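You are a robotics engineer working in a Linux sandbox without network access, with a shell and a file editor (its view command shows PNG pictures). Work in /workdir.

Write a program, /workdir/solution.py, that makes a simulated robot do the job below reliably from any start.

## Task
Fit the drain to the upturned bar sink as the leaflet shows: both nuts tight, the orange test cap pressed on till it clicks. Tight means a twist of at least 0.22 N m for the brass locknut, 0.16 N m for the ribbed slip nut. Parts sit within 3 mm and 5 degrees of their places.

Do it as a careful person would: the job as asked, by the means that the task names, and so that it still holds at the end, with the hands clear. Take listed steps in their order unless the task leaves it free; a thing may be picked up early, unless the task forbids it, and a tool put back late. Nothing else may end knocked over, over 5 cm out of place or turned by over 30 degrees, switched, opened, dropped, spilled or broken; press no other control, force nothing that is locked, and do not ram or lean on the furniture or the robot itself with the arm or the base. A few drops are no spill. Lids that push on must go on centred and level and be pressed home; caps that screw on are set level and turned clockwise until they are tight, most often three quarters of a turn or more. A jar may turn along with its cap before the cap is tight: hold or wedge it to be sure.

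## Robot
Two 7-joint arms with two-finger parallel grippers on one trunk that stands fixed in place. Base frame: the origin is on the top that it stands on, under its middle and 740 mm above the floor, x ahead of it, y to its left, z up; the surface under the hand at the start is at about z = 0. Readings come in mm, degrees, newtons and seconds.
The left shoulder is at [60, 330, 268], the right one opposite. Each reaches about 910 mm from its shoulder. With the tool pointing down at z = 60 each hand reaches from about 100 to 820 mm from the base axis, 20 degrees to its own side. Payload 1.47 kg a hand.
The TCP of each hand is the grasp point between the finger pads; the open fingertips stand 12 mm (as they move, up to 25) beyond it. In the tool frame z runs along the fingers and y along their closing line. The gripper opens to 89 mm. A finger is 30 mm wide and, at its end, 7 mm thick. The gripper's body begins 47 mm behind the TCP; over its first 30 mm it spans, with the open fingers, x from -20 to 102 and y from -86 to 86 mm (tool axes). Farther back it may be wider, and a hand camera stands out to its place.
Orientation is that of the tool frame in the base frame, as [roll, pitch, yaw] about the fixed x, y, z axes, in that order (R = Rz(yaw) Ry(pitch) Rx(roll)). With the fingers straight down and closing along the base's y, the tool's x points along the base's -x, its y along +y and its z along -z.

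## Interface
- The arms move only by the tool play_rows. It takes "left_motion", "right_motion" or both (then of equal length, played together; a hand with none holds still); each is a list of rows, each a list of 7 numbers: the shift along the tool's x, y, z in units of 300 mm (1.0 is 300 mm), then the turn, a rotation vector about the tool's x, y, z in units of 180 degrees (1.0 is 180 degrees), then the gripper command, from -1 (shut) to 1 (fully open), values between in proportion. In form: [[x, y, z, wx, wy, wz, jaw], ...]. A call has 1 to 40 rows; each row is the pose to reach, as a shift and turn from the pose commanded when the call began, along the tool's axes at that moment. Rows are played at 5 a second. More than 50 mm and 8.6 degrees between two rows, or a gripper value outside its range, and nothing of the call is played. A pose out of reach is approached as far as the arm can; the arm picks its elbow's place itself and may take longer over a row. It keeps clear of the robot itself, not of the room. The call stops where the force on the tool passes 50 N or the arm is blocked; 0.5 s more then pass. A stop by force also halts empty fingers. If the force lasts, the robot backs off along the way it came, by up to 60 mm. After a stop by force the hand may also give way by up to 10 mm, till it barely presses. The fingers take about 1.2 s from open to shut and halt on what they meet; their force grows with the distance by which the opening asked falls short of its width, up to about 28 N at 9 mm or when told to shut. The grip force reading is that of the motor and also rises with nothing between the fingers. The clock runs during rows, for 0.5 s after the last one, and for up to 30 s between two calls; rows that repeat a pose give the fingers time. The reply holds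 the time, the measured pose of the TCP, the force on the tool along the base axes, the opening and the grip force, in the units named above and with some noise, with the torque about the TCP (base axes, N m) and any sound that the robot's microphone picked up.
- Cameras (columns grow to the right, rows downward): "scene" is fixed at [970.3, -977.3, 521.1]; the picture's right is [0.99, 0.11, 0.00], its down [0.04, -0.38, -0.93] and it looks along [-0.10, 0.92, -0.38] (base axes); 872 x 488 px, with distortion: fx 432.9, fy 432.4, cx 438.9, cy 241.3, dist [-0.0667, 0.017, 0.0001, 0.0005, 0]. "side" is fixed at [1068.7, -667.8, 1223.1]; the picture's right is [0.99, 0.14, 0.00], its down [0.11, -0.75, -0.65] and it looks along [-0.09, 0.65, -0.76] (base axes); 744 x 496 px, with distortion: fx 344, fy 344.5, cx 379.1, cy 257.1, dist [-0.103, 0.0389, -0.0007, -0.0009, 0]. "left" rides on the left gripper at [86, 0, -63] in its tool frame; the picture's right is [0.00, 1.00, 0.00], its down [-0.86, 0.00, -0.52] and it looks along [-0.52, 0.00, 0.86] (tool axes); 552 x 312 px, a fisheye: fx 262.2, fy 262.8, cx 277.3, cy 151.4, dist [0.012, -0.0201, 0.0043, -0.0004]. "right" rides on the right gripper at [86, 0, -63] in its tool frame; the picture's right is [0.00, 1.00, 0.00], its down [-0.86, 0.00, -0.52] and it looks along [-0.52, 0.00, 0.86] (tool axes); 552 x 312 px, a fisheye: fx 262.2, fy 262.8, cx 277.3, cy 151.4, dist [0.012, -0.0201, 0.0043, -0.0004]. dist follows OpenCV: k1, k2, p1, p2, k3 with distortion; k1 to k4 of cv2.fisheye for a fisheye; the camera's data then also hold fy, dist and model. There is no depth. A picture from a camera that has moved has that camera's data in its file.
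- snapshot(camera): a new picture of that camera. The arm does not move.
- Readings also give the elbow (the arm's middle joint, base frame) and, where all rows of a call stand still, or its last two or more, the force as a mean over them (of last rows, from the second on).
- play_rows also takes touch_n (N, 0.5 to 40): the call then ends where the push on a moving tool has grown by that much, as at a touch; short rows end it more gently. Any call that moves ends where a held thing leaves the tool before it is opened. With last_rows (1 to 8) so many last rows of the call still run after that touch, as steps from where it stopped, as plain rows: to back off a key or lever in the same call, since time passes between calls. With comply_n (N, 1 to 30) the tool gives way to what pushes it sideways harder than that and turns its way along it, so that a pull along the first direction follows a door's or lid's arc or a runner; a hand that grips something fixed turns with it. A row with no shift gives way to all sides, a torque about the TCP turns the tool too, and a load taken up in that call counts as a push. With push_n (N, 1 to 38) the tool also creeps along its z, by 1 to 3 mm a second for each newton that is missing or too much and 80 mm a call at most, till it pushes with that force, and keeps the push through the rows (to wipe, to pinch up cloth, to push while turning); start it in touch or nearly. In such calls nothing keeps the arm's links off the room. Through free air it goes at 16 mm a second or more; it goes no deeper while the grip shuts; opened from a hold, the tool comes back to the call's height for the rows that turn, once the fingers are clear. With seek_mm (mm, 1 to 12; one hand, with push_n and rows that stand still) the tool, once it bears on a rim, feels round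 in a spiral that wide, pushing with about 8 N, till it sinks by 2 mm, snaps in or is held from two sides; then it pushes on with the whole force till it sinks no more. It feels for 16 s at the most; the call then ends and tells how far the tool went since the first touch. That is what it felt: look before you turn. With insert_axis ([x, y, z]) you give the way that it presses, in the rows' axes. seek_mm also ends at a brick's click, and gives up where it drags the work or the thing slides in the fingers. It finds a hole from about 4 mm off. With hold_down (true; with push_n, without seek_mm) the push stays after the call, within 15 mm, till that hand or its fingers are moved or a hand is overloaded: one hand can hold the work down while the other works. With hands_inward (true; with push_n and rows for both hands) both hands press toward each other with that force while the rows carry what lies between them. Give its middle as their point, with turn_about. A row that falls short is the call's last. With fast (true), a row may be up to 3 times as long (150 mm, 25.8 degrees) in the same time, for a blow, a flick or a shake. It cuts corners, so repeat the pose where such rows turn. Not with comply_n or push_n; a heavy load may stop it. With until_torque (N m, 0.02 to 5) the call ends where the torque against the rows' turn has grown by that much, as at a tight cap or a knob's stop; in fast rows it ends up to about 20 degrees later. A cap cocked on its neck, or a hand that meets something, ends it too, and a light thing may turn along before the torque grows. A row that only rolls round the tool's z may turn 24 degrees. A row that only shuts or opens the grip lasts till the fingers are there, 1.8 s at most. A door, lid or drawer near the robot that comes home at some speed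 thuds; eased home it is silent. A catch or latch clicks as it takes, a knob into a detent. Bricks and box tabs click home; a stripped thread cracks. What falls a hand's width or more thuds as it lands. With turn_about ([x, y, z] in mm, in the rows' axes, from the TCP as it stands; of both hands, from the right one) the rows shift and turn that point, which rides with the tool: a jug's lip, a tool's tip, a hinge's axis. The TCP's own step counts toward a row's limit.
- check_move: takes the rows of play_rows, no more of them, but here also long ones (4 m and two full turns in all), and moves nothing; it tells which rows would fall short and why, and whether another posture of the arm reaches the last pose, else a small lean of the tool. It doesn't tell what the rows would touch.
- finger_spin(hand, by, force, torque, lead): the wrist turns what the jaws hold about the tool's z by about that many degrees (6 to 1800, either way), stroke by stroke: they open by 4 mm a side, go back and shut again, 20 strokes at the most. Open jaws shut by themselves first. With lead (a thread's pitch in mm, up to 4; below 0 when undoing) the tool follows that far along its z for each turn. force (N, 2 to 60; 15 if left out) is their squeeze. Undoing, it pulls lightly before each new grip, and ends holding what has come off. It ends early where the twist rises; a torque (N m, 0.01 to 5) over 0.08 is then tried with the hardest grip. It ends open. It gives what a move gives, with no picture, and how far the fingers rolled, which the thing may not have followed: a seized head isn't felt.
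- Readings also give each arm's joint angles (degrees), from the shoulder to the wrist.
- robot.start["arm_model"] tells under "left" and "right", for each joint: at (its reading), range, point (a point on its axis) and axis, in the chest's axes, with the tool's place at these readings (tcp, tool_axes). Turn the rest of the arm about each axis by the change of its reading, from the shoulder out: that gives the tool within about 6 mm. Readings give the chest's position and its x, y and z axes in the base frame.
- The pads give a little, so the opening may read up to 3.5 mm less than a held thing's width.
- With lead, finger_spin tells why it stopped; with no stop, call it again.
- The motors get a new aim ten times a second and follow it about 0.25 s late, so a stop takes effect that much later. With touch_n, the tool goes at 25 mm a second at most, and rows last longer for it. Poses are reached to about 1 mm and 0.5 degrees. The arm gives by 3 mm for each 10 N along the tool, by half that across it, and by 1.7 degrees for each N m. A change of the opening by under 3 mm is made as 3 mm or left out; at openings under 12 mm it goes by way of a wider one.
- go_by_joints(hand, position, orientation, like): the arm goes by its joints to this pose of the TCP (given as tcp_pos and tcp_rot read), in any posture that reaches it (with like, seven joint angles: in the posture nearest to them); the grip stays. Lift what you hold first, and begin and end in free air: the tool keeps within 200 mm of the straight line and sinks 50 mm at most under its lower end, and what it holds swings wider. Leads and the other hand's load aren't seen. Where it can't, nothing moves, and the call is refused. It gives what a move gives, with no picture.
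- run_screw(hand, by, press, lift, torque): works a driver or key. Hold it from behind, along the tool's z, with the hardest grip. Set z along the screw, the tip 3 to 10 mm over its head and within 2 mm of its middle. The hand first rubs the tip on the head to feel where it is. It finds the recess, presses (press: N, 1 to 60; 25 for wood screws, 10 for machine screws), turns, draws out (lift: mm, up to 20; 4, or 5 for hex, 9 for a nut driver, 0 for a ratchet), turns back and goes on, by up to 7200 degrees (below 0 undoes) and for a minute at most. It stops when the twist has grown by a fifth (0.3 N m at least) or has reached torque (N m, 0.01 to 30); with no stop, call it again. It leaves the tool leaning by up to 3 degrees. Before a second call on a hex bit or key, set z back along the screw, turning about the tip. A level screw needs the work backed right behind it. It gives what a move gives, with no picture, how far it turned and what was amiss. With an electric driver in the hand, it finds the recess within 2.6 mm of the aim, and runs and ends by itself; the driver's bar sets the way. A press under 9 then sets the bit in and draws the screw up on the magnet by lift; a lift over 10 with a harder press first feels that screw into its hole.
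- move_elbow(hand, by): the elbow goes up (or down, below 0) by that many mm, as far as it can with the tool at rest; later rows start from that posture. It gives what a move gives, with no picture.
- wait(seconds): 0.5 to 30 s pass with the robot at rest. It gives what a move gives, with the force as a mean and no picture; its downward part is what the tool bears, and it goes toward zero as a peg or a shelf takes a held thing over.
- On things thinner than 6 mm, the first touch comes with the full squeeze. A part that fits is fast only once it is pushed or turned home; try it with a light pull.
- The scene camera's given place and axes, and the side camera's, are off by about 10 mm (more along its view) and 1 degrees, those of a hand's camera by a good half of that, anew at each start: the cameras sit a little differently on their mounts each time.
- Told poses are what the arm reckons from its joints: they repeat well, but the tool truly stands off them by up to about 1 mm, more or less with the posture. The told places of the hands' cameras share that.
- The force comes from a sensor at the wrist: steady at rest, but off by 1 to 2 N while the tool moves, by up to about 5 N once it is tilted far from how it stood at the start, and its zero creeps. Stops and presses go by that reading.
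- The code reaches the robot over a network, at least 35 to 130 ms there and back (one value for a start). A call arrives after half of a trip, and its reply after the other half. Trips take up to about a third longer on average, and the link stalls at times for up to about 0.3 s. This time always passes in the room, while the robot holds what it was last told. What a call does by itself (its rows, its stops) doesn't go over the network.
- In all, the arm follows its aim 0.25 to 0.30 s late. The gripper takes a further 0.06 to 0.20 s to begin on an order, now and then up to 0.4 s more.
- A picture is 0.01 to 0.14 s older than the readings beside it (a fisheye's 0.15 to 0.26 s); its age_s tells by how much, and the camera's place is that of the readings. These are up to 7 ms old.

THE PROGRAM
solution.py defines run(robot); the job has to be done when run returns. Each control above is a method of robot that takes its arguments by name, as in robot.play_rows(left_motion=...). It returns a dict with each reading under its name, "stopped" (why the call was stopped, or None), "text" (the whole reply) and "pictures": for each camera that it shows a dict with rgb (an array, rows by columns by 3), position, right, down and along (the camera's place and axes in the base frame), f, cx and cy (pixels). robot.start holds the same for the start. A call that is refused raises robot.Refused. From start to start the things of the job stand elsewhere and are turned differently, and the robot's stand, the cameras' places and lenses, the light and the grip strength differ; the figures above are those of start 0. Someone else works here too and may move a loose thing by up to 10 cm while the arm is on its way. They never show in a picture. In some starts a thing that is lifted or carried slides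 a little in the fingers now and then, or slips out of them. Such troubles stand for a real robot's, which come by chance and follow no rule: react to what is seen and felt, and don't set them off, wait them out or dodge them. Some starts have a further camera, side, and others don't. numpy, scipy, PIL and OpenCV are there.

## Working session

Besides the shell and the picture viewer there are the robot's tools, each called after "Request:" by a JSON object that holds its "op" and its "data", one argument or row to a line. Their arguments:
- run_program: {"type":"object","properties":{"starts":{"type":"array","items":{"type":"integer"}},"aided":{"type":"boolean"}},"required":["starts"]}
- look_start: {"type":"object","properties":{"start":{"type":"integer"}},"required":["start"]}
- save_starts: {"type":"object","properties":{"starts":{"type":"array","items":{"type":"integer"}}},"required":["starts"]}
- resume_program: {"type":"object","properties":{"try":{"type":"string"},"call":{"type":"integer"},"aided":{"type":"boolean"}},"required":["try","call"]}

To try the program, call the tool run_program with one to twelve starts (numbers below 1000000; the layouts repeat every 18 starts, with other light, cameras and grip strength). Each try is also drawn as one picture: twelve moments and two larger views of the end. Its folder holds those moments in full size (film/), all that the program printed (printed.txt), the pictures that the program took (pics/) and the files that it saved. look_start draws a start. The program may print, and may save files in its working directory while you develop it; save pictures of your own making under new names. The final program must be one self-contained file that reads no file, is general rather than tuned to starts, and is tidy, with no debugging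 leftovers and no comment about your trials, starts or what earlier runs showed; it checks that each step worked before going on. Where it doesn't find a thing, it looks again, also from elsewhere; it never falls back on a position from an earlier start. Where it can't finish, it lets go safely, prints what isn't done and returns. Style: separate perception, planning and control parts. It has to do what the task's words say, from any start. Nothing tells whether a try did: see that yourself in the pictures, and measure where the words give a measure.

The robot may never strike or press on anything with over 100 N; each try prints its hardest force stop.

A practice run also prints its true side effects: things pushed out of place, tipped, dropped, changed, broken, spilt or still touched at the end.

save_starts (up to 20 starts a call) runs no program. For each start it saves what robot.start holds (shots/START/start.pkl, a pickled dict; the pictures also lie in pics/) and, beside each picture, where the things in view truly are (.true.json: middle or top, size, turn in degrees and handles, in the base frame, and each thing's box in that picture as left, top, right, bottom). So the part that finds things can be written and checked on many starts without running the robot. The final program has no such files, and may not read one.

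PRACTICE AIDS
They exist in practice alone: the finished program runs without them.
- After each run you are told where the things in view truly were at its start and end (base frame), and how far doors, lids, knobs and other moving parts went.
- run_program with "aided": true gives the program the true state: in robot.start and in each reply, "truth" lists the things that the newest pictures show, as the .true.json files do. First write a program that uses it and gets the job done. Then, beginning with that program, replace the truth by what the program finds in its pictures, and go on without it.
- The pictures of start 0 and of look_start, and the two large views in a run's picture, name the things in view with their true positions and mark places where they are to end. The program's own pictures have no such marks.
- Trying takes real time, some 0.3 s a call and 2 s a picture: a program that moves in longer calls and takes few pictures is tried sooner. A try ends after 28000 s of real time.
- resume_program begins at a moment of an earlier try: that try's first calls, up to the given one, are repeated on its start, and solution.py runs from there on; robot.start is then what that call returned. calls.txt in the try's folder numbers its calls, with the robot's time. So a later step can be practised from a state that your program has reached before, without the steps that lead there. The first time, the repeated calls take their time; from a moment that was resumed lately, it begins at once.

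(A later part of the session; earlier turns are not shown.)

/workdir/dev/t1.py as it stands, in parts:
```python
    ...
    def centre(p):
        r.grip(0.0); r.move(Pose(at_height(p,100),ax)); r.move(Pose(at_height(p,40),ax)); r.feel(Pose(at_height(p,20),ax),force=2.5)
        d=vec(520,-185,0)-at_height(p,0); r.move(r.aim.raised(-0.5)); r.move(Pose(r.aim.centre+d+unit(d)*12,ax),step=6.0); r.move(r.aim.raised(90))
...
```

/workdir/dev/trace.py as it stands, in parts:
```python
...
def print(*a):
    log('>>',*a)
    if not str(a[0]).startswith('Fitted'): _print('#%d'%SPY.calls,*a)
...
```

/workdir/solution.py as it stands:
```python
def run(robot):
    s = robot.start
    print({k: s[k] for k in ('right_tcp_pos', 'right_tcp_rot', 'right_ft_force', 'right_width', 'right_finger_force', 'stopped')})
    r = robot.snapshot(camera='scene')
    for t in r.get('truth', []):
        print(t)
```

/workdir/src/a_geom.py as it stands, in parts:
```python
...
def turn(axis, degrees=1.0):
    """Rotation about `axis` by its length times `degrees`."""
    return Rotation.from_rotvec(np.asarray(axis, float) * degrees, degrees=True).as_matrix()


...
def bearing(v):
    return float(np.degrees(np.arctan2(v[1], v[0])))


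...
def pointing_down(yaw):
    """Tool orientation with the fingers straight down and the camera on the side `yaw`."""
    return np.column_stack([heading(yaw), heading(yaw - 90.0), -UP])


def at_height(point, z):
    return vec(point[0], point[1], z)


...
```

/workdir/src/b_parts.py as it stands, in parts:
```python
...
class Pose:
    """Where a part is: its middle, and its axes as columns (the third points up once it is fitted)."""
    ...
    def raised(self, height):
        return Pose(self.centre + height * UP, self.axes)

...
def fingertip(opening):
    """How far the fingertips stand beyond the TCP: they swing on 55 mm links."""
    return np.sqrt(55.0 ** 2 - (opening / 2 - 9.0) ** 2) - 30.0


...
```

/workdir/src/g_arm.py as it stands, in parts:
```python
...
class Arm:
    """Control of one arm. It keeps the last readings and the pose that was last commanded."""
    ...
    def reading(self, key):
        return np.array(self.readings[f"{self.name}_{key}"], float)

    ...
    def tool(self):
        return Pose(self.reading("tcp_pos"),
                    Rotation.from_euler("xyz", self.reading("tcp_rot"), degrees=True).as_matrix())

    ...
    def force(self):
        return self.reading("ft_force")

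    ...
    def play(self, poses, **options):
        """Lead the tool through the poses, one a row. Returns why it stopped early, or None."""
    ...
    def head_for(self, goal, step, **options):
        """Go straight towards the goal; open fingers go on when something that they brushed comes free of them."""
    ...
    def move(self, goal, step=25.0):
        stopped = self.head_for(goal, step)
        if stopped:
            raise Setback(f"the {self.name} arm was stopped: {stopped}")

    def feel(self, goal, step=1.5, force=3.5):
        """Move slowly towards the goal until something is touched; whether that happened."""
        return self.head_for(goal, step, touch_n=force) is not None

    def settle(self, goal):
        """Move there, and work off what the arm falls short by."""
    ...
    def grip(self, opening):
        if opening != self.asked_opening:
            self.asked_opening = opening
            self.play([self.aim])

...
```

```bash
cd /workdir && cat src/g_arm.py; cat dev/cont.sh; ls dev
```

```text
# ----------------------------------------------------------------------------------------------------------------------
# Control: moving the arms, looking round, and the handwork
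# ----------------------------------------------------------------------------------------------------------------------

class Arm:
    """Control of one arm. It keeps the last readings and the pose that was last commanded."""

    def __init__(self, robot, readings, name, prepare):
        self.robot, self.readings, self.name = robot, readings, name
        self.prepare = prepare  # is told of each straight move beforehand
        self.kin = Kinematics(readings, name)
        self.aim, self.asked_opening = self.tool, self.opening
        self.mount = self.wood = None
        self.snaps = 0

    def reading(self, key):
        return np.array(self.readings[f"{self.name}_{key}"], float)

    @property
    def tool(self):
        return Pose(self.reading("tcp_pos"),
                    Rotation.from_euler("xyz", self.reading("tcp_rot"), degrees=True).as_matrix())

    @property
    def posture(self):
        return self.reading("joint angles")

    @property
    def opening(self):
        return float(self.reading("width"))

    @property
    def is_empty(self):
        return self.asked_opening > 0 or self.opening < 3

    @property
    def force(self):
        return self.reading("ft_force")

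    def twist_about(self, point):
        """Torque (N m) that holds the tool back when it turns clockwise about an upright line through the point."""
        return (self.reading("wrist_torque") + np.cross(self.tool.centre - point, self.force) / 1000)[2]

    def call(self, control, **arguments):
        try:
            reply = getattr(self.robot, control)(**arguments)
        except self.robot.Refused as refusal:
            raise NoWay(f"{control} was refused: {refusal}") from refusal
        self.readings.update(reply)
        self.snaps += any(line.startswith("heard") and ("snap" in line or "click" in line)
                          for line in reply["text"].splitlines())
        return reply

    def play(self, poses, **options):
        """Lead the tool through the poses, one a row. Returns why it stopped early, or None."""
        jaw = float(np.clip(self.asked_opening / 44.4 - 1, -1, 1))
        for first in range(0, len(poses), 40):
            steps = [pose.within(self.aim) for pose in poses[first:first + 40]]
            rows = [[*map(float, step.centre / 300), *map(float, turn_between(np.eye(3), step.axes) / 180), jaw]
                    for step in steps]
            reply = self.call("play_rows", **{f"{self.name}_motion": rows}, **options)
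            stopped = reply["stopped"] or ("out of reach" if "out of reach" in reply["text"] else None)
            self.aim = self.tool if stopped else poses[first:first + 40][-1]
            if stopped:
                return stopped
        return None

    def head_for(self, goal, step, **options):
        """Go straight towards the goal; open fingers go on when something that they brushed comes free of them."""
        self.prepare(self, [goal])
        for _ in range(3):
            stopped = self.play(poses_between(self.aim, goal, step, 8.0), **options)
            if not (stopped and "left the tool" in stopped and self.asked_opening):
                break
        return stopped

    def move(self, goal, step=25.0):
        stopped = self.head_for(goal, step)
        if stopped:
            raise Setback(f"the {self.name} arm was stopped: {stopped}")

    def feel(self, goal, step=1.5, force=3.5):
        """Move slowly towards the goal until something is touched; whether that happened."""
        return self.head_for(goal, step, touch_n=force) is not None

    def settle(self, goal):
        """Move there, and work off what the arm falls short by."""
        self.move(goal)
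        for _ in range(3):
            miss = np.concatenate([goal.centre - self.tool.centre, turn_between(self.tool.axes, goal.axes)])
            if np.linalg.norm(miss[:3]) < 0.35:
                break
            self.move(self.aim.nudged(0.8 * miss))

    def shift(self, offset, step=25.0):
        self.move(Pose(self.aim.centre + offset, self.aim.axes), step)

    def grip(self, opening):
        if opening != self.asked_opening:
            self.asked_opening = opening
            self.play([self.aim])

    def go_by_joints(self, posture, goal=None):
        goal = goal or self.kin.pose(posture)
        angles = Rotation.from_matrix(goal.axes).as_euler("xyz", degrees=True)
        stopped = self.call("go_by_joints", hand=self.name, position=goal.centre.tolist(), orientation=angles.tolist(),
                            like=posture.tolist())["stopped"]
        self.aim = self.tool if stopped else goal
        if stopped:
            raise Setback(f"the {self.name} arm was stopped: {stopped}")

    def rest(self, seconds=0.5):
        self.call("wait", seconds=seconds)

    def look(self, screens):
        """A picture from the hand's camera, once the arm is at rest."""
        self.rest()
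        picture = self.robot.snapshot(camera=self.name)["pictures"][self.name]
        view = View(picture, self.tool, self.opening, screens, self.wood)
        return view if self.mount is None else view.remount(self.mount)
#!/bin/bash
# cont.sh RUN PIC COUNT [FIRST] [extra.py]
cd /workdir
python - "$1" <<'PY' > /tmp/woods.txt
import sys,glob
exec(open('/workdir/dev/lib.py').read())
W={}
for h,i in (('right',2),('left',0)):
    g=sorted(glob.glob(f'/workdir/runs/{sys.argv[1]}/p_*{h}.pkl')); W[h]=[float(x) for x in load(g[i]).wood]
print('WOODS=',W)
PY
(cat /tmp/woods.txt; echo "COUNT=$3; FIRST=${4:-None}"; cat dev/cont.py $5) > /tmp/body.py
python dev/res.py $1 $2 /tmp/body.py
aid.py
aid2.py
arm.py
b1.py
b2.py
b3.py
b4.py
b5.py
b6.py
b7.py
b8.py
ba.py
bak
base.py
calls.py
cam.py
cont.py
cont.sh
crop.py
drops.py
ed.py
f1.py
f2.py
f3.py
f4.py
f5.py
f6.py
f7.py
fake.py
g1.py
g2.py
g3.py
g4.py
g5.py
g6.py
g7.py
g8.py
gbj.py
get.py
h1.py
h2.py
h3.py
h4.py
h5.py
h6.py
h7.py
lib.py
mk.sh
mont.py
mount_l0.npy
mount_r0.npy
mounts.pkl
mp.py
mq.py
ov_arm.py
res.py
slides.py
sum.py
t1.py
t2.py
t3.py
t4.py
trace.py
v.py
v1.py
v2.py
wrapl.py
x1.py
x2.py
x3.py
x4.py
x5.py
x5lib.py
x6.py
x7.py
x8.py
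x9.py
```

```bash
cd /workdir && cat dev/mk.sh && cat > /tmp/exp.py <<'E'


def run(robot):
    readings = dict(robot.start)
    arm = Arm(robot, readings, 'right', lambda *a: None)
    def truth():
        r = robot.snapshot(camera='scene')
        return {t['name']: t for t in r['truth']}
    def say(tag):
        print(tag, np.round(arm.tool.centre, 1), 'tip', round(arm.tool.centre[2] - fingertip(arm.opening), 2), 'w', arm.opening, 'F', arm.force, 'grip', arm.reading('finger_force'))
    say('start')
    arm.asked_opening = 26.0
    yaw_axes = arm.tool.axes
    def attempt(kind, push, width=11, offset=24.2, pre=17):
        t = truth()['friction ring']; c = np.array(t['centre']); print('ring', c, t['tilt'])
        axes = pointing_down(bearing(yaw_axes[:, 0]))
        tcp = c + offset * axes[:, 1]
        arm.grip(pre)
        arm.settle(Pose(at_height(tcp, 9 + fingertip(pre) + 8), axes))
        arm.feel(arm.aim.raised(-12), force=2.5); say(kind + ' touched')
        if kind == 'plain':
            arm.move(arm.aim.raised(-push * 0.3)); say('pressed')
            arm.grip(0.0)
        else:
            arm.play([arm.aim] * 4, push_n=push); arm.aim = arm.tool; say('pushed')
            arm.asked_opening = 0.0
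            arm.play([arm.aim] * 8, push_n=push); arm.aim = arm.tool
        say('shut')
        arm.head_for(arm.aim.raised(10), 3); say('lifted')
        t = truth()['friction ring']; print('   ->', kind, push, t['centre'], t['tilt'], t['foot_top_z'])
        if arm.opening > 3:
            arm.head_for(arm.aim.raised(-8), 3)
        arm.grip(pre)
        arm.head_for(arm.aim.raised(15), 5)
    attempt('plain', 0)
    attempt('plain', 5)
    attempt('plain', 12)
    attempt('push', 5)
    attempt('push', 15)
E
cat src/a_geom.py src/b_parts.py src/c_view.py src/c_workplace.py src/c_x_find.py src/c_y_close.py src/d_kin.py src/e_plan.py src/f_grasp.py src/g_arm.py /tmp/exp.py > solution.py; grep -n "def pointing_down" -A4 src/a_geom.py
```

```text
#!/bin/bash
cat src/[a-y]_*.py "$@" > solution.py
53:def pointing_down(yaw):
54-    """Tool orientation with the fingers straight down and the camera on the side `yaw`."""
55-    return np.column_stack([heading(yaw), heading(yaw - 90.0), -UP])
56-
57-
```

Request:
{"op": "resume_program", "data": {
  "try": "075_start200",
  "call": 156,
  "aided": true
}}

```text
start 200: the program ran to its end; ended at 281 s after 58 calls; force stops 0; side effects: none; picture: runs/081_start200/film.png
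truly, at the start (base frame, mm): upturned bar sink middle [493.0, 123.0, 70.0], turned -21.0 degrees; rubber gasket middle [604.0, -173.0, 23.0], turned 96.0 degrees; friction ring middle [532.0, -251.0, 22.0], turned 96.0 degrees; tailpiece washer middle [373.0, 339.0, 6.0], turned 138.0 degrees; flanged tailpiece middle [350.0, 439.0, 38.0], turned -62.0 degrees; brass locknut middle [445.0, -190.0, 27.0], turned 96.0 degrees; ribbed slip nut middle [554.0, 548.0, 9.0], turned 114.0 degrees; test cap middle [634.0, 412.0, 10.0], turned 178.0 degrees; leaflet middle [197.0, 28.0, 133.0], turned 90.0 degrees; pipe board middle [490.0, 410.0, 15.0], turned 90.0 degrees; ring board middle [528.0, -216.0, 11.0], turned 96.0 degrees
truly, at the end (base frame, mm): upturned bar sink middle [493.0, 123.0, 70.0], turned -21.0 degrees; rubber gasket middle [494.0, 123.0, 102.0], turned -6.0 degrees; friction ring middle [569.0, -262.0, 10.0], turned 107.0 degrees; tailpiece washer middle [373.0, 339.0, 6.0], turned 138.0 degrees; flanged tailpiece middle [350.0, 439.0, 38.0], turned -62.0 degrees; brass locknut middle [434.0, -194.0, 27.0], turned 96.0 degrees; ribbed slip nut middle [554.0, 548.0, 9.0], turned 114.0 degrees; test cap middle [634.0, 412.0, 10.0], turned 178.0 degrees; ring board middle [501.0, -227.0, 11.0], turned 94.0 degrees; pipe board middle [490.0, 410.0, 15.0], turned 90.0 degrees; leaflet middle [197.0, 29.0, 133.0], turned 90.0 degrees
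start [ 543.9 -247.3   84.3] tip 59.44 w 25.9 F [-0.4 -0.2  0.2] grip 0.0
ring [ 566. -260.   10.] 0
plain touched [ 545.6 -248.5   34.2] tip 9.2 w 17.3 F [-0.7 -0.1  0.6] grip 0.0
pressed [ 545.7 -248.5   34.2] tip 9.2 w 17.3 F [-0.5  0.1  0.4] grip 0.1
shut [ 546.2 -248.6   35.4] tip 11.14 w 0.0 F [ 0.4 -0.3  2.6] grip 21.8
lifted [ 545.3 -248.5   41.3] tip 17.04 w 0.0 F [-0.5 -0.2  0. ] grip 21.2
   -> plain 0 [567.0, -260.0, 10.0] 0 [9.0, 11.0]
ring [ 567. -260.   10.] 0
plain touched [ 546.7 -247.9   34.3] tip 9.3 w 16.7 F [-0.8  0.   0.5] grip 0.2
pressed [ 546.8 -248.    34.3] tip 9.3 w 17.3 F [-1.5 -0.3  2.6] grip 0.1
shut [ 547.6 -247.4   35.4] tip 11.14 w 0.0 F [-0.8 -0.3  5.6] grip 21.9
lifted [ 546.5 -247.9   40.2] tip 15.94 w 0.0 F [-0.7  0.   0.1] grip 21.7
   -> plain 5 [568.0, -260.0, 10.0] 0 [9.0, 11.0]
ring [ 568. -260.   10.] 0
plain touched [ 547.2 -248.    34.3] tip 9.3 w 16.7 F [-0.8  0.   0.7] grip 0.0
pressed [ 547.3 -248.    34.3] tip 9.3 w 17.3 F [-3.6 -0.5  7.3] grip 0.5
shut [ 548.4 -247.6   35.5] tip 11.24 w 0.0 F [-0.7  0.9  8.9] grip 21.9
lifted [ 546.8 -248.6   40.2] tip 15.94 w 0.0 F [-0.5  0.1  0. ] grip 22.6
   -> plain 12 [567.0, -261.0, 10.0] 0 [9.0, 11.0]
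ring [ 567. -261.   10.] 0
push touched [ 545.8 -248.6   34.3] tip 9.3 w 16.7 F [-0.8 -0.3  0.8] grip 0.0
pushed [ 545.9 -248.7   34.3] tip 9.3 w 17.3 F [-2.9 -0.5  5.3] grip 0.0
shut [ 546.8 -248.3   35.3] tip 11.04 w 0.0 F [-1.  -0.2  4.9] grip 22.2
lifted [ 546.4 -249.4   42.8] tip 18.54 w 0.0 F [-0.7 -0.1  0.3] grip 20.4
   -> push 5 [567.0, -261.0, 10.0] 0 [9.0, 11.0]
ring [ 567. -261.   10.] 0
push touched [ 546.3 -248.6   34.3] tip 9.3 w 16.7 F [-1.  -0.1  0.8] grip 0.0
pushed [ 548.8 -249.6   33.8] tip 8.8 w 17.3 F [-3.4 -2.1 13.2] grip 0.2
shut [ 549.1 -248.3   35.3] tip 11.04 w 0.0 F [-3.3  0.4 14.7] grip 22.1
lifted [ 546.2 -249.2   37.4] tip 13.14 w 0.0 F [-0.5  0.   0.2] grip 22.7
   -> push 15 [569.0, -262.0, 10.0] 0 [9.0, 11.0]
```

```bash
cd /workdir && cat > /tmp/exp_head.py <<'E'


def harness(robot):
    readings = dict(robot.start)
    arm = Arm(robot, readings, 'right', lambda *a: None)
    def truth():
        r = robot.snapshot(camera='scene')
        return {t['name']: t for t in r['truth']}
    def say(tag):
        print('  ', tag, np.round(arm.tool.centre, 1), 'tip', round(arm.tool.centre[2] - fingertip(arm.opening), 2), 'w', arm.opening, 'F', arm.force, 'grip', arm.reading('finger_force'))
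    return arm, truth, say
E
cat > /tmp/exp.py <<'E'


def run(robot):
    arm, truth, say = harness(robot)
    arm.asked_opening = 26.0
    yaw0 = bearing(arm.tool.axes[:, 0])
    state = {'c': np.array(truth()['friction ring']['centre'])}
    def attempt(tag, steps, offset=24.2, pre=17, lean=0, roll=0, push=3, yaw=0, dx=0):
        c = state['c']; print(tag)
        axes = pointing_down(yaw0 + yaw)
        spot = at_height(c + offset * axes[:, 1] + dx * axes[:, 0], 9)
        axes = axes @ turn((roll, lean, 0))
        low = vec(15 * np.sign(-axes[2, 0]) * (lean != 0), 0, fingertip(pre))
        arm.grip(pre)
        arm.settle(Pose(spot + 8 * UP - axes @ low, axes))
        arm.feel(arm.aim.raised(-12), force=2.5)
        arm.head_for(arm.aim.raised(-push * 0.3), 3); say('pressed')
        for w in steps:
            arm.grip(w); say(f'asked {w}')
        arm.head_for(arm.aim.raised(12), 3); say('lifted')
        t = truth()['friction ring']; print('   ->', t['centre'], t['tilt'], t['foot_top_z'])
        if t['foot_top_z'][1] > 12:
            arm.head_for(arm.aim.raised(-8), 3)
        arm.grip(pre)
        arm.head_for(arm.aim.raised(18), 5)
        state['c'] = np.array(truth()['friction ring']['centre'] if t['foot_top_z'][1] > 12 else t['centre'])
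    attempt('wall 10', [10])
    attempt('wall 8', [8])
    attempt('wall 5', [5])
    attempt('wall lean 15', [0], lean=15)
    attempt('wall lean 30', [0], lean=30)
    attempt('wall roll 10', [0], roll=10)
    attempt('wall roll -10', [0], roll=-10)
    attempt('inside', [24], offset=0, pre=12)
    attempt('inside', [30], offset=0, pre=12)
    attempt('outer 58', [58], offset=0, pre=66, yaw=-45)
    attempt('outer 54', [54], offset=0, pre=66, yaw=-45)
E
cat > dev/exp.sh <<'E'
#!/bin/bash
cd /workdir; cat src/[a-g]_*.py /tmp/exp_head.py /tmp/exp.py > solution.py
E
chmod +x dev/exp.sh; dev/exp.sh
```

```text
(no output)
```

Request:
{"op": "resume_program", "data": {
  "try": "075_start200",
  "call": 156,
  "aided": true
}}

```text
start 200: the program ran to its end; ended at 356 s after 123 calls; force stops 0; side effects: none; picture: runs/082_start200/film.png
truly, at the start (base frame, mm): upturned bar sink middle [493.0, 123.0, 70.0], turned -21.0 degrees; rubber gasket middle [604.0, -173.0, 23.0], turned 96.0 degrees; friction ring middle [532.0, -251.0, 22.0], turned 96.0 degrees; tailpiece washer middle [373.0, 339.0, 6.0], turned 138.0 degrees; flanged tailpiece middle [350.0, 439.0, 38.0], turned -62.0 degrees; brass locknut middle [445.0, -190.0, 27.0], turned 96.0 degrees; ribbed slip nut middle [554.0, 548.0, 9.0], turned 114.0 degrees; test cap middle [634.0, 412.0, 10.0], turned 178.0 degrees; leaflet middle [197.0, 28.0, 133.0], turned 90.0 degrees; pipe board middle [490.0, 410.0, 15.0], turned 90.0 degrees; ring board middle [528.0, -216.0, 11.0], turned 96.0 degrees
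truly, at the end (base frame, mm): upturned bar sink middle [493.0, 123.0, 70.0], turned -21.0 degrees; rubber gasket middle [494.0, 123.0, 102.0], turned -6.0 degrees; friction ring middle [570.0, -261.0, 10.0], turned 111.0 degrees; tailpiece washer middle [373.0, 339.0, 6.0], turned 138.0 degrees; flanged tailpiece middle [350.0, 439.0, 38.0], turned -62.0 degrees; brass locknut middle [439.0, -195.0, 27.0], turned 94.0 degrees; ribbed slip nut middle [554.0, 548.0, 9.0], turned 114.0 degrees; test cap middle [634.0, 412.0, 10.0], turned 178.0 degrees; ring board middle [505.0, -229.0, 11.0], turned 92.0 degrees; pipe board middle [490.0, 410.0, 15.0], turned 90.0 degrees
ed 5 [ 542.9 -247.7   35.3] tip 11.04 w 0.0 F [-0.6  0.   4.5] grip 22.4
   lifted [ 542.3 -247.5   45.8] tip 21.24 w 4.1 F [-0.6  0.   0.2] grip 0.1
   -> [564.0, -259.0, 10.0] 0 [9.0, 11.0]
wall lean 15
   pressed [ 540.  -253.8   42.9] tip 17.9 w 16.7 F [-0.2  1.2  3. ] grip 0.2
   asked 0 [ 539.  -254.2   41.6] tip 17.34 w 0.0 F [-0.7 -0.1  0.5] grip 22.7
   lifted [ 539.4 -254.3   54. ] tip 29.74 w 0.0 F [-0.7 -0.2  0.3] grip 22.0
   -> [564.0, -259.0, 10.0] 0 [9.0, 11.0]
wall lean 30
   pressed [ 543.  -247.1   38.4] tip 13.4 w 17.3 F [-1.5 -0.3  3.2] grip 0.2
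   asked 0 [ 543.2 -246.8   38.3] tip 13.63 w 5.9 F [-1.2  0.2  3.1] grip 27.8
   lifted [ 543.4 -247.2   49.3] tip 24.64 w 5.7 F [-0.8 -0.2  0.4] grip 26.5
   -> [568.0, -258.0, 22.0] 1 [20.0, 23.0]
wall roll 10
   pressed [ 542.8 -242.5   36.2] tip 11.2 w 16.7 F [-1.3 -0.5  2.8] grip 0.0
   asked 0 [ 542.6 -242.6   35.2] tip 10.94 w 0.0 F [-0.7 -0.3  0.6] grip 21.9
   lifted [ 542.6 -242.9   47.4] tip 23.14 w 0.0 F [-0.6 -0.3  0.2] grip 22.7
   -> [571.0, -259.0, 10.0] 0 [9.0, 11.0]
wall roll -10
   pressed [ 553.8 -249.2   36.2] tip 11.2 w 16.7 F [-1.6  0.   2.9] grip 0.2
   asked 0 [ 553.8 -248.8   35. ] tip 10.74 w 0.0 F [-0.8  0.   0.9] grip 22.8
   lifted [ 553.4 -248.5   47.1] tip 22.84 w 0.0 F [-0.6 -0.1  0.3] grip 22.8
   -> [567.0, -257.0, 10.0] 0 [9.0, 11.0]
inside
   pressed [ 566.9 -257.    34.3] tip 9.39 w 11.6 F [-1.3  0.1  2.8] grip 0.1
   asked 24 [ 567.8 -257.2   35.2] tip 10.27 w 23.5 F [-1.2 -0.2  4.3] grip 0.2
   lifted [ 567.1 -256.9   45.3] tip 20.37 w 23.5 F [-0.8  0.   0.2] grip 0.0
   -> [567.0, -257.0, 10.0] 0 [9.0, 11.0]
inside
   pressed [ 567.  -257.    34.2] tip 9.29 w 11.6 F [-1.8 -0.3  2.8] grip 0.1
   asked 30 [ 567.9 -257.    35.8] tip 11.11 w 29.7 F [-1.9 -0.4  5.7] grip 0.1
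   lifted [ 566.5 -256.7   45. ] tip 20.31 w 29.7 F [-0.8 -0.2  0.2] grip 0.1
   -> [566.0, -257.0, 10.0] 0 [9.0, 11.0]
outer 58
   pressed [ 566.9 -256.6   39. ] tip 19.68 w 66.7 F [-3.1 -0.4  4.8] grip 1.6
   asked 58 [ 566.7 -256.3   36.6] tip 15.27 w 57.5 F [-0.8 -1.1  0. ] grip 0.0
   lifted [ 567.1 -256.    49.3] tip 28.08 w 58.1 F [-1.  -0.3  0.3] grip 0.1
   -> [567.0, -256.0, 10.0] 0 [9.0, 11.0]
outer 54
   pressed [ 567.9 -255.4   39.3] tip 19.98 w 66.7 F [-3.7 -0.8  5.4] grip 1.8
   asked 54 [ 570.  -254.8   41.4] tip 19.57 w 54.8 F [-1.9  0.7  7.9] grip 1.7
   lifted [ 567.6 -256.3   49.9] tip 27.93 w 54.0 F [-0.7 -0.2  0.2] grip 0.0
   -> [570.0, -261.0, 10.0] 0 [9.0, 11.0]
```

```bash
cd /workdir && cat > /tmp/exp.py <<'E'


def run(robot):
    arm, truth, say = harness(robot)
    arm.asked_opening = 26.0
    yaw0 = bearing(arm.tool.axes[:, 0])
    state = {'c': np.array(truth()['friction ring']['centre']), 'floor': 9.0}
    def attempt(tag, offset=24.2, pre=17, lean=0, push=3, dx=0, to=None):
        c = state['c']; floor = state['floor']
        axes = pointing_down(yaw0)
        spot = at_height(c + offset * axes[:, 1] + dx * axes[:, 0], floor)
        axes = axes @ turn((0, lean, 0))
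        low = vec(15 * np.sign(-axes[2, 0]) * (lean != 0), 0, fingertip(pre))
        arm.grip(pre)
        arm.move(Pose(spot + 30 * UP - axes @ low, axes))
        arm.settle(Pose(spot + 8 * UP - axes @ low, axes))
        arm.feel(arm.aim.raised(-14), force=2.5)
        arm.head_for(arm.aim.raised(-push * 0.3), 3); z0 = arm.tool.centre[2]; f0 = arm.force[2]
        arm.grip(0.0); w = arm.opening
        base = arm.aim
        arm.head_for(arm.aim.raised(20), 4)
        held = arm.opening > 3
        if held:
            for d in ((0, -60, 0), (0, 60, 0)):
                arm.head_for(Pose(arm.aim.centre + vec(*d), arm.aim.axes), 40)
        t = truth()['friction ring']; print(tag, offset, lean, push, dx, 'F', f0, 'w', w, arm.opening, '->', t['centre'], t['tilt'], t['foot_top_z'])
        if to is not None and held:
            arm.move(Pose(arm.aim.centre + to, arm.aim.axes)); base = Pose(base.centre + to - 9 * UP, base.axes); state['floor'] = 0.0
        if held:
            arm.head_for(base.raised(2.5), 4)
        arm.grip(pre)
        arm.head_for(arm.aim.raised(25), 8)
        state['c'] = np.array(truth()['friction ring']['centre'] if held else t['centre'])
    attempt('wall', lean=30, to=vec(0, -130, 0))
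    for lean in (18, 24, 36, 45, -24, -36):
        attempt('wall', lean=lean)
    attempt('wall', lean=36, push=0)
    attempt('wall', lean=36, dx=4)
    attempt('wall', lean=36, dx=-4)
    for lean in (24, 36, 45, -36):
        attempt('outer', offset=0, pre=64, lean=lean, push=0)
E
dev/exp.sh
```

```text
(no output)
```

Request:
{"op": "resume_program", "data": {
  "try": "075_start200",
  "call": 156,
  "aided": true
}}

```text
start 200: the program ran to its end; ended at 465 s after 216 calls; force stops 0; side effects: none; picture: runs/083_start200/film.png
truly, at the start (base frame, mm): upturned bar sink middle [493.0, 123.0, 70.0], turned -21.0 degrees; rubber gasket middle [604.0, -173.0, 23.0], turned 96.0 degrees; friction ring middle [532.0, -251.0, 22.0], turned 96.0 degrees; tailpiece washer middle [373.0, 339.0, 6.0], turned 138.0 degrees; flanged tailpiece middle [350.0, 439.0, 38.0], turned -62.0 degrees; brass locknut middle [445.0, -190.0, 27.0], turned 96.0 degrees; ribbed slip nut middle [554.0, 548.0, 9.0], turned 114.0 degrees; test cap middle [634.0, 412.0, 10.0], turned 178.0 degrees; leaflet middle [197.0, 28.0, 133.0], turned 90.0 degrees; pipe board middle [490.0, 410.0, 15.0], turned 90.0 degrees; ring board middle [528.0, -216.0, 11.0], turned 96.0 degrees
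truly, at the end (base frame, mm): upturned bar sink middle [493.0, 123.0, 70.0], turned -21.0 degrees; rubber gasket middle [494.0, 123.0, 102.0], turned -6.0 degrees; friction ring middle [585.0, -272.0, 10.0], turned 114.0 degrees; tailpiece washer middle [373.0, 339.0, 6.0], turned 138.0 degrees; flanged tailpiece middle [350.0, 439.0, 38.0], turned -62.0 degrees; brass locknut middle [434.0, -194.0, 27.0], turned 95.0 degrees; ribbed slip nut middle [554.0, 548.0, 9.0], turned 114.0 degrees; test cap middle [634.0, 412.0, 10.0], turned 178.0 degrees; ring board middle [502.0, -227.0, 11.0], turned 94.0 degrees; pipe board middle [490.0, 410.0, 15.0], turned 90.0 degrees
wall 24.2 30 3 0 F 3.0 w 0.0 0.0 -> [569.0, -260.0, 10.0] 0 [9.0, 11.0]
wall 24.2 18 3 0 F 3.0 w 5.7 5.7 -> [572.0, -260.0, 29.0] 1 [28.0, 31.0]
wall 24.2 24 3 0 F 3.0 w 5.7 5.7 -> [574.0, -261.0, 29.0] 0 [28.0, 30.0]
wall 24.2 36 3 0 F 3.4 w 5.7 5.7 -> [575.0, -263.0, 30.0] 0 [29.0, 31.0]
wall 24.2 45 3 0 F 3.4 w 5.7 5.7 -> [576.0, -265.0, 29.0] 0 [28.0, 30.0]
wall 24.2 -24 3 0 F 2.8 w 5.7 5.7 -> [578.0, -265.0, 29.0] 0 [28.0, 30.0]
wall 24.2 -36 3 0 F 2.7 w 5.7 5.7 -> [581.0, -267.0, 29.0] 0 [28.0, 30.0]
wall 24.2 36 0 0 F 1.1 w 5.7 5.7 -> [583.0, -268.0, 30.0] 0 [29.0, 31.0]
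wall 24.2 36 3 4 F 3.2 w 5.7 5.7 -> [584.0, -270.0, 29.0] 0 [28.0, 30.0]
wall 24.2 36 3 -4 F 3.1 w 5.7 5.7 -> [586.0, -271.0, 29.0] 0 [28.0, 30.0]
outer 0 24 0 0 F 0.5 w 58.9 58.9 -> [585.0, -271.0, 29.0] 0 [27.0, 30.0]
outer 0 36 0 0 F 0.9 w 58.9 58.9 -> [585.0, -272.0, 29.0] 0 [28.0, 30.0]
outer 0 45 0 0 F 1.1 w 58.9 58.9 -> [585.0, -272.0, 29.0] 0 [28.0, 30.0]
outer 0 -36 0 0 F 0.7 w 58.9 58.9 -> [584.0, -272.0, 29.0] 0 [28.0, 30.0]
```

View /workdir/runs/075_start196/film.png

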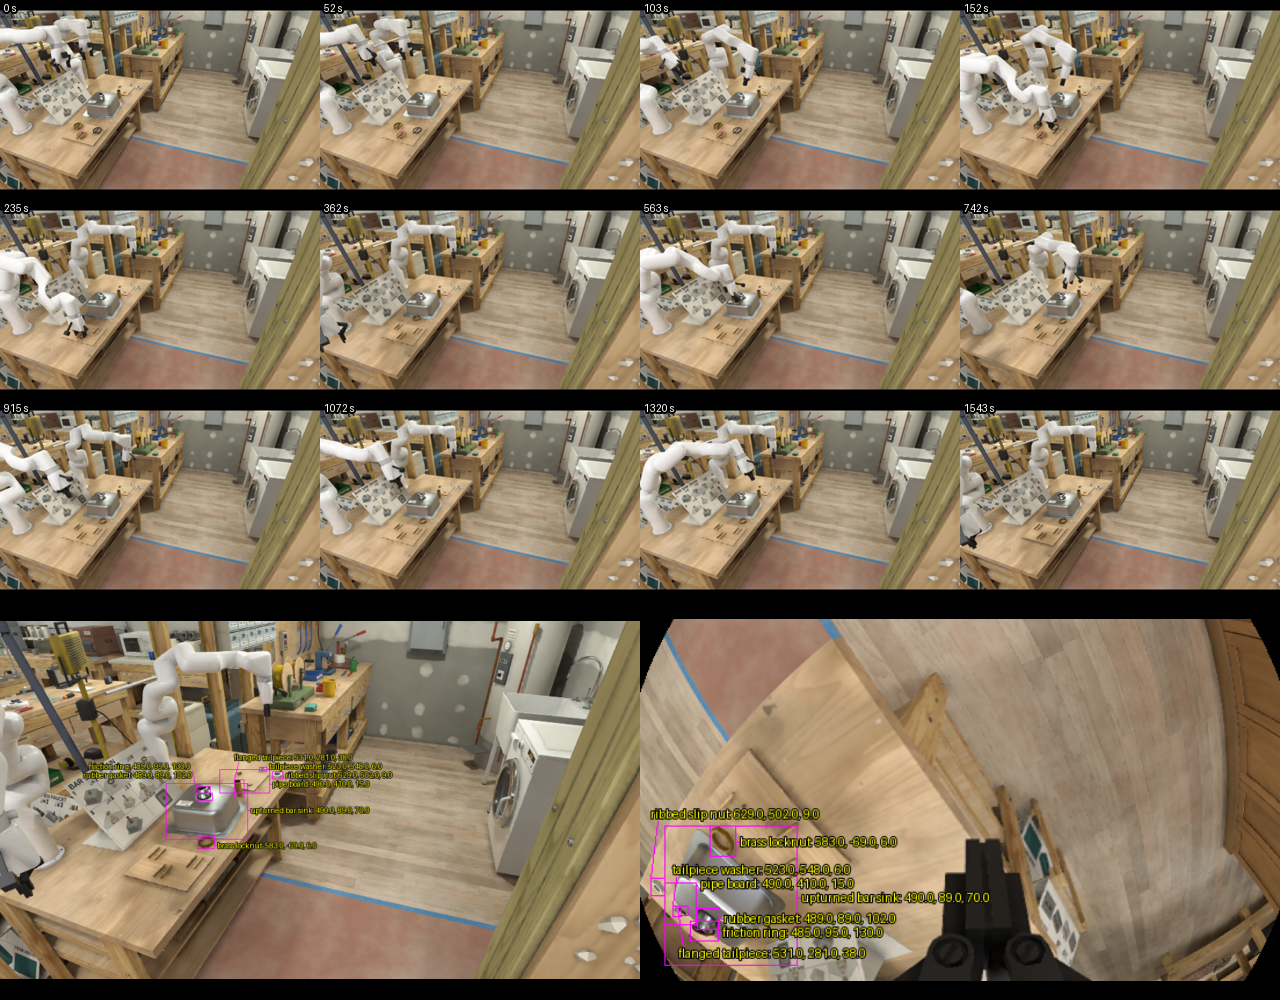

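```bash
cd /workdir && ls runs/075_start196/pics | grep png | tr '\n' ' '; grep snapshot runs/075_start196/calls.txt | awk '{printf "%s(%ss) ", $1, $2}'; sed -n 168,490p src/j_fitter.py
```

```text
000_left.png 000_right.png 000_scene.png 000_side.png 008_right.png 014_right.png 018_right.png 022_right.png 030_right.png 037_right.png 080_left.png 085_left.png 092_left.png 1004_left.png 1009_left.png 1015_left.png 1020_left.png 1024_right.png 1028_right.png 1032_right.png 1036_right.png 1039_left.png 1043_right.png 1046_right.png 1049_left.png 104_left.png 1055_left.png 1060_left.png 112_right.png 116_right.png 129_right.png 142_right.png 155_right.png 162_left.png 181_right.png 185_right.png 192_right.png 203_right.png 208_right.png 221_right.png 227_right.png 234_right.png 247_right.png 253_right.png 260_right.png 266_right.png 277_right.png 297_right.png 302_right.png 308_right.png 314_right.png 324_right.png 330_right.png 341_right.png 348_right.png 357_right.png 363_left.png 371_right.png 392_left.png 398_right.png 405_right.png 410_right.png 414_right.png 423_right.png 427_right.png 438_right.png 445_left.png 453_right.png 468_right.png 482_left.png 523_right.png 528_right.png 536_left.png 542_right.png 548_right.png 553_left.png 556_left.png 564_right.png 567_right.png 571_right.png 575_right.png 579_right.png 583_left.png 588_right.png 591_right.png 594_left.png 600_left.png 605_left.png 611_left.png 615_left.png 620_right.png 624_right.png 628_right.png 632_right.png 635_left.png 639_right.png 642_right.png 645_left.png 652_left.png 657_left.png 663_left.png 667_left.png 671_right.png 675_right.png 680_right.png 684_right.png 687_left.png 691_right.png 694_right.png 697_left.png 703_left.png 708_left.png 720_right.png 725_right.png 732_left.png 738_right.png 741_right.png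 745_right.png 749_right.png 754_right.png 758_left.png 763_right.png 766_right.png 769_left.png 776_left.png 782_left.png 788_left.png 793_left.png 796_right.png 801_right.png 805_right.png 809_right.png 812_left.png 816_right.png 819_right.png 822_left.png 828_left.png 834_left.png 840_left.png 844_left.png 848_right.png 852_right.png 856_right.png 860_right.png 863_left.png 867_right.png 870_right.png 873_left.png 880_left.png 885_left.png 896_right.png 901_right.png 908_left.png 914_right.png 917_right.png 922_right.png 926_right.png 930_right.png 934_left.png 939_right.png 942_right.png 945_left.png 952_left.png 958_left.png 964_left.png 969_left.png 973_right.png 977_right.png 981_right.png 985_right.png 988_left.png 992_right.png 995_right.png 998_left.png 7(8.7s) 12(14.7s) 15(17.8s) 19(21.9s) 25(28.7s) 31(35.7s) 65(99.1s) 69(103.4s) 75(109.8s) 86(122.3s) 92(133.9s) 96(137.8s) 107(154.2s) 119(169.3s) 130(181.1s) 136(190.2s) 153(214.2s) 157(219.4s) 163(225.0s) 173(239.2s) 178(245.7s) 189(263.1s) 195(271.7s) 201(277.3s) 213(295.2s) 219(305.8s) 225(315.5s) 231(322.8s) 241(338.1s) 259(370.9s) 264(376.9s) 269(383.2s) 275(392.6s) 284(405.2s) 290(412.4s) 300(427.8s) 307(436.7s) 315(450.8s) 321(459.5s) 328(472.8s) 348(518.4s) 354(529.0s) 360(540.5s) 365(548.3s) 369(554.5s) 377(567.5s) 381(572.5s) 392(588.8s) 398(598.2s) 406(614.1s) 420(650.8s) 433(674.6s) 473(727.7s) 478(733.7s) 485(743.2s) 491(752.6s) 497(762.5s) 502(770.3s) 505(773.5s) 512(786.5s) 515(790.7s) 519(796.9s) 523(803.8s) 527(809.6s) 531(817.3s) 535(825.1s) 538(829.4s) 541(833.4s) 547(841.6s) 552(849.2s) 558(858.5s) 562(864.4s) 566(870.8s) 570(877.2s) 574(884.1s) 578(889.1s) 581(893.2s) 585(901.5s) 588(906.7s) 591(911.4s) 597(921.4s) 602(928.9s) 608(938.8s) 612(944.9s) 616(952.3s) 620(958.7s) 624(965.7s) 628(971.5s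) 631(975.8s) 635(982.5s) 638(987.4s) 641(991.1s) 647(1000.9s) 652(1008.1s) 663(1024.5s) 668(1030.5s) 675(1042.5s) 681(1052.8s) 684(1057.5s) 688(1062.7s) 692(1068.6s) 696(1074.3s) 700(1081.8s) 705(1090.8s) 708(1095.0s) 711(1099.5s) 718(1109.9s) 724(1118.4s) 730(1126.7s) 734(1132.5s) 737(1137.0s) 742(1145.3s) 746(1152.0s) 750(1157.9s) 753(1162.0s) 757(1169.4s) 760(1173.7s) 763(1177.6s) 769(1185.7s) 774(1192.1s) 780(1201.5s) 784(1207.3s) 788(1213.7s) 792(1219.2s) 796(1225.2s) 800(1231.0s) 803(1235.1s) 807(1242.5s) 810(1246.7s) 813(1250.4s) 819(1259.4s) 824(1266.8s) 835(1284.0s) 840(1291.0s) 847(1300.4s) 853(1310.2s) 856(1314.1s) 860(1320.4s) 864(1327.0s) 868(1332.9s) 872(1338.8s) 877(1348.6s) 880(1352.9s) 883(1357.5s) 890(1368.1s) 896(1376.6s) 902(1385.8s) 906(1391.8s) 910(1398.1s) 914(1404.5s) 918(1411.2s) 922(1417.1s) 925(1421.9s) 929(1429.5s) 932(1434.5s) 935(1438.1s) 941(1447.1s) 946(1454.4s) 952(1462.7s) 956(1468.6s) 960(1475.5s) 964(1481.8s) 968(1488.4s) 972(1494.2s) 975(1498.2s) 979(1505.4s) 982(1510.3s) 985(1514.7s) 991(1523.9s) 996(1530.6s)             self.grasp.held = sighting.pose.within(view.tool)

    def lay_ready(self):
        """Lay the held part down again, so placed and turned that it can be taken for the spigot."""
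        grasp = self.grasp

        def unless_handy(_, option):
            cell = replace(self.cell, loose={**self.cell.loose, grasp.part: grasp.held.carried_by(option.poses[-1])})
            options = [option for option in grasp_options(cell, grasp.part) if option.cost < 8]
            return 0.0 if self.mover.planner.least_cost(options, self.mover.arms) < 30 else np.inf

        self.set_down(lay_down_options(self.cell, grasp.part, grasp.held, grasp.origin), unless_handy)

    def hand_over(self):
        """Pass a part that lay the wrong way up to the other hand, which takes it from the right end."""
        mover, grasp = self.mover, self.grasp
        part, giver, taker = grasp.part, grasp.arm, mover.planner.other(grasp.arm)

        def takeovers(tool):
            return takeover_options(part, grasp.held.carried_by(tool), tool)

        def taking_cost(_, option):
            return mover.planner.least_cost(takeovers(option.poses[0]), [taker])

        def placing_cost(arm, option):
            return self.placing_cost(arm, part, grasp.held.carried_by(giver.tool).within(option.poses[1]))

        mover.park(taker)
        offers = offer_options(self.cell, grasp.held, np.sign(taker.kin.shoulder[1]))
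        mover.start(offers, [giver], surcharge=taking_cost)
        self.check_held(mover.look(giver))
        far, near = mover.start(takeovers(giver.tool), [taker], surcharge=placing_cost, staying=giver).option.poses
        taker.grip(part.width + PRE_OPEN)
        taker.settle(near)
        if taker.feel(taker.aim.drawn_back(-HANDOVER_GAP), step=3.0, force=5.0):
            taker.move(far)
            raise Setback(f"the hands met in passing the {part.name}")
        self.shut_on(taker, part)
        held = grasp.held.carried_by(giver.tool).within(taker.tool)
        self.release(giver)
        centred = Pose(held.centre * vec(1, 0, 1), held.axes)
        self.grasp = Grasp(part, taker, centred, Pose(grasp.origin.centre), taker.opening)
        giver.move(giver.aim.drawn_back(2 * HANDOVER_GAP))
        self.check_held(mover.look(taker))

    def put_back(self):
        """Set the held part down where it was taken, or else near there."""
        grasp = self.grasp
        tool = grasp.held.carrier(grasp.origin)
        back = Option(0.0, [tool.raised(25).drawn_back(70), tool.raised(25), tool])
        self.set_down([back] + lay_down_options(self.cell, grasp.part, grasp.held, grasp.origin))

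    def set_down(self, options, surcharge=None):
        grasp, arm = self.grasp, self.grasp.arm
        _, near, down = self.mover.start(options, [arm], surcharge=surcharge).option.poses
        arm.move(near)
        arm.feel(down.raised(-4))
        self.cell.loose[grasp.part] = grasp.held.carried_by(arm.tool)
        self.release(arm)
        arm.move(arm.aim.drawn_back(70))

    def release(self, arm):
        arm.grip(self.grasp.part.width + PRE_OPEN)
        self.cell.let_go.add(self.grasp.part)
        self.grasp = None

    def place(self):
        """Lower the held part onto the stack, let it go there and see how it rests."""
        cell, grasp = self.cell, self.grasp
        part, arm = grasp.part, grasp.arm
        self.mover.start(place_options(cell, part, grasp.held, grasp.failed_yaws), [arm])
        target, yaw = self.find_target(self.mover.look(arm)), bearing(arm.tool.axes[:, 1]) + 90
        grasp.failed_yaws.append(yaw)
        for probes in probe_groups(part):
            over, near, down = lowering(cell, part, grasp.held, target, yaw)
            if not self.mover.is_clear(arm, [over, near, down]):
                raise NoWay(f"the {part.name} cannot be lowered as it is held")
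            arm.move(over)
            arm.settle(near)
            if self.lower(arm, down.within(near).carried_by(arm.aim), probes):
                break
            arm.move(over)
            self.check_held(self.mover.look(arm))
        else:
            raise Setback(f"the {part.name} did not go on")
        cell.fitted[part] = grasp.held.carried_by(arm.tool)
        self.last_seen[part] = cell.sink.centre
        self.release(arm)
        back = max(cell.stack_top() + 75 - arm.aim.centre[2], 40)
        self.mover.move_clear(arm, [arm.aim.drawn_back(back), arm.aim.raised(back)])
        self.scout.inspect(self.mover.look(arm), part, part.rest)

    def find_target(self, view):
        """The middle of the stack's top, from a view past the held part."""
        cell, grasp = self.cell, self.grasp
        self.check_held(view)
        hiding = [(grasp.part.shape, grasp.held.carried_by(view.tool))]
        self.scout.check_stack(view, hiding)
        if TAILPIECE not in cell.fitted:
            return cell.sink.centre
        hiding += [(shape, pose) for shape, pose in cell.stack() if shape is not TAILPIECE.shape]
        tube = fit(TAILPIECE.shape, cell.fitted[TAILPIECE], [view], (1.5, 1.5, 0.1, 1, 1, 0.1), hiding)
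        return tube.place(vec(0, 0, TAILPIECE.shape.high))

    def lower(self, arm, goal, probes):
        """Feel the part down; where it bears on a rim, try again a little to the side."""
        part, held = self.grasp.part, self.grasp.held
        for offset in probes:
            aside = Pose(goal.centre + turn(UP, bearing(goal.axes[:, 1]) + 90) @ offset, goal.axes)
            arm.move(Pose(at_height(aside.centre, arm.aim.centre[2]), goal.axes))
            arm.feel(aside)
            tips = arm.tool.place(fingertip(part.width) * UP)
            on_tips = (part is WASHER or part.offset) and tips[2] < SPIGOT_TOP + 2.2
            if on_tips or held.carried_by(arm.tool).centre[2] < part.release[1]:
                return True
            arm.move(arm.aim.raised(6.0 if part is SLIP_NUT else 3.0))
        return False

    def tamp(self, part):
        """Push a ring that is hung up on the spigot down with the fingertips."""
        plan = self.mover.start(tamp_options(self.cell, part, next(self.tamp_angles)), self.mover.arms)
        arm, (above, near, *stages) = plan.arm, plan.option.poses
        arm.grip(TAMPS[0][0])
        arm.settle(near)
        aim = arm.aim
        for (opening, _), down in zip(TAMPS, stages):
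            arm.grip(opening)
            arm.feel(down.within(near).carried_by(aim), step=2.5, force=8.0)
            arm.move(arm.aim.raised(2.0))
        arm.move(above)
        arm.grip(75.0)
        self.scout.inspect(self.mover.look(arm), part, part.rest)

    def screw_down(self, part):
        """Turn a nut down its thread stroke by stroke until it is tight; whether it is then seen on its seat."""
        nut = at_height(self.cell.sink.centre, self.cell.fitted[part].centre[2])
        plan = self.mover.start_right_handed(wrench_options(part, Pose(nut, self.cell.fitted[part].axes)))
        arm, (far, near, first), stroke = plan.arm, plan.option.poses[:3], plan.option.scope
        arm.grip(part.width + 11)
        self.scout.check_stack(self.mover.look(arm))
        nut = at_height(self.cell.sink.centre, nut[2])
        wrench = Wrench(arm, part, nut, bearing(first.axes[:, 1]) + 90)
        arm.settle(wrench.pose().drawn_back(55))
        if not wrench.engage():
            arm.move(near)
            raise Setback(f"the fingers did not get round the {part.name}")
        if nut[2] < part.seat + 3:
            self.check_on_thread(wrench)
        for count in itertools.count():
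            tight = wrench.stroke(stroke)
            self.cell.fitted[part] = wrench.nut_pose()
            wrench.go_back()
            if tight or wrench.turned >= 360 * self.MOST_TURNS:
                break
            if count == 0:
                self.check_on_thread(wrench)
        arm.move(wrench.pose().drawn_back(55))
        view = self.mover.look(arm)
        arm.move(far)
        self.scout.inspect(view, part, part.seat)
        return tight and self.cell.is_seated(part)

    def check_on_thread(self, wrench):
        """Try the nut with a light pull. One that comes off is turned over: upside down it takes no thread."""
        if wrench.pull(self.cell.stack_top() + 10):
            arm, part, pose = wrench.arm, wrench.part, wrench.nut_pose().turned_over()
            self.grasp = Grasp(part, arm, pose.within(arm.tool), self.cell.fitted.pop(part).turned_over(), arm.opening)
            self.mover.move_clear(arm, [arm.aim.raised(40)])
            self.hand_over()
            raise Setback(f"the {part.name} did not take the thread")

    def press_cap(self, snaps_before):
        """Press the cap home with the shut fingertips, harder and harder until it is heard to snap."""
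        top = self.cell.fitted[CAP].place(vec(0, 0, CAP.shape.high))
        plan = self.mover.start(press_options(top), self.mover.arms)
        arm, (high, near, _) = plan.arm, plan.option.poses
        arm.grip(0.0)
        arm.settle(near)
        idle = arm.force[2]
        arm.feel(near.raised(-12))
        for _ in range(14):
            push = arm.force[2] - idle
            if push > self.HARDEST_PRESS or (self.snaps() > snaps_before and push > 15):
                break
            if arm.play([arm.aim.raised(-2.0)] * 2):
                break
        arm.move(high)
        arm.grip(60.0)
        self.scout.inspect(self.mover.look(arm), CAP, CAP.seat)
        return self.cell.is_seated(CAP) and self.snaps() > snaps_before

    def snaps(self):
        return sum(arm.snaps for arm in self.mover.arms)


class Wrench:
    """A hand used as a wrench on a nut. `angle` counts clockwise from where a stroke begins."""
    LAST_PACE, CREEP, SNUG = 6.0, 1.5, 0.15

    def __init__(self, arm, part, nut, yaw):
        self.arm, self.part, self.thread = arm, part, THREADS[part]
        self.nut, self.yaw, self.angle, self.turned = nut, yaw, 0.0, 0.0
        self.idle = 0.0

    def pose(self, angle=0.0, sunk=0.0):
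        return wrench_pose(self.part, self.nut - sunk * UP, self.yaw - angle)

    def nut_pose(self):
        return Pose(self.nut, turn(UP, self.yaw - self.angle + 22.5))

    def pull(self, height):
        """Whether a light pull lifts the nut off to that height. One that has dropped past its thread catches on it."""
        arm = self.arm
        arm.move(arm.aim.raised(2.5))  # keeps the fingertips off the ring under the locknut
        self.grip()
        start = arm.tool.centre[2]
        caught = arm.feel(arm.aim.raised(height - self.part.shape.low - self.nut[2]))
        risen = arm.tool.centre[2] - start
        self.check_grip()
        if not caught:
            self.nut = self.nut + risen * UP
            return True
        if risen > 4:
            self.nut, self.turned = at_height(self.nut, self.part.rest), 0.0
        self.let_go()
        arm.move(self.pose(self.angle))
        return False

    def engage(self):
        self.arm.feel(self.pose(), step=3.0, force=5.0)
        return np.linalg.norm(self.arm.tool.centre - self.pose().centre) < 4

    def grip(self):
        self.idle = self.arm.twist_about(self.nut)
        self.arm.grip(0.0)
        self.check_grip()

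    def check_grip(self):
        if abs(self.arm.opening - self.part.width) > 5:
            self.let_go()
            raise Setback(f"the fingers do not hold the {self.part.name}")

    def let_go(self):
        self.arm.grip(self.part.width + 11)

    def sinking(self, degrees):
        return min(self.thread.pitch * degrees / 360, self.nut[2] - self.part.seat)

    def stroke(self, end):
        """Turn the nut through a stroke and let go of it; whether it has proved tight."""
        self.grip()
        while self.angle < end - self.CREEP and self.turn_to(end):
            self.grip_anew()
            if self.tighten(end + STROKE_RESERVE) and self.twist_released() > self.thread.enough:
                return True
            self.grip_anew()
        self.let_go()
        return False

    def grip_anew(self):
        self.let_go()
        self.arm.move(self.pose(self.angle))
        self.grip()

    def twist_released(self):
        """Let go; the twist that thereby falls away is the nut's own, whatever the sensor's zero has done."""
        gripped = self.steady_twist()
        self.let_go()
        return gripped - self.steady_twist()

    def steady_twist(self):
        twists = []
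        for _ in range(3):
            self.arm.rest()
            twists.append(self.twist())
        return np.mean(twists)

    def turn_to(self, end):
        """Turn the nut on, following its thread; whether it became snug before the end."""
        start = self.angle
        nearly_home = self.nut[2] - self.sinking(end - start) < self.part.seat + 1.5
        pace = self.LAST_PACE if nearly_home else self.thread.pace
        angles = np.linspace(start, end, int((end - start) / pace) + 2)[1:]
        poses = [self.pose(angle, self.sinking(angle - start)) for angle in angles]
        is_snug = self.arm.play(poses, until_torque=self.SNUG) is not None
        middle, reached = (start + end) / 2, self.yaw - 90 - bearing(self.arm.tool.axes[:, 1])
        self.advance(middle + wrap(reached - middle) if is_snug else end)
        return is_snug

    def advance(self, angle):
        self.nut = self.nut - UP * self.sinking(angle - self.angle)
        self.turned, self.angle = self.turned + angle - self.angle, angle

    def twist(self):
        return self.arm.twist_about(self.nut) - self.idle

    def tighten(self, end):
        """Creep on, leaning on the nut so that the sink stays put; whether the twist wanted was reached and kept."""
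        firm_steps = slack_steps = 0
        while self.angle < end - self.CREEP and slack_steps < 7:
            self.arm.play([self.pose(self.angle + self.CREEP, 2.5)])
            self.advance(self.angle + self.CREEP)
            twist = self.twist()
            if twist > self.thread.enough:
                self.arm.rest()
                twist = min(twist, self.twist())
            firm_steps += twist > self.thread.enough
            slack_steps += twist < self.SNUG
            if twist > self.thread.twist or firm_steps == 4:
                return True
        return False

    def go_back(self):
        """Turn the open hand back to the stroke's start, or to the first of the nut's flats after it."""
        start = self.angle % 45 if self.part.shape.flats else 0.0
        angles = np.linspace(self.angle, start, int((self.angle - start) / (1.25 * self.thread.pace)) + 2)
        if self.arm.play([self.pose(angle) for angle in angles]):
            raise Setback(f"the open hand caught on the {self.part.name}")
        self.angle = start
```

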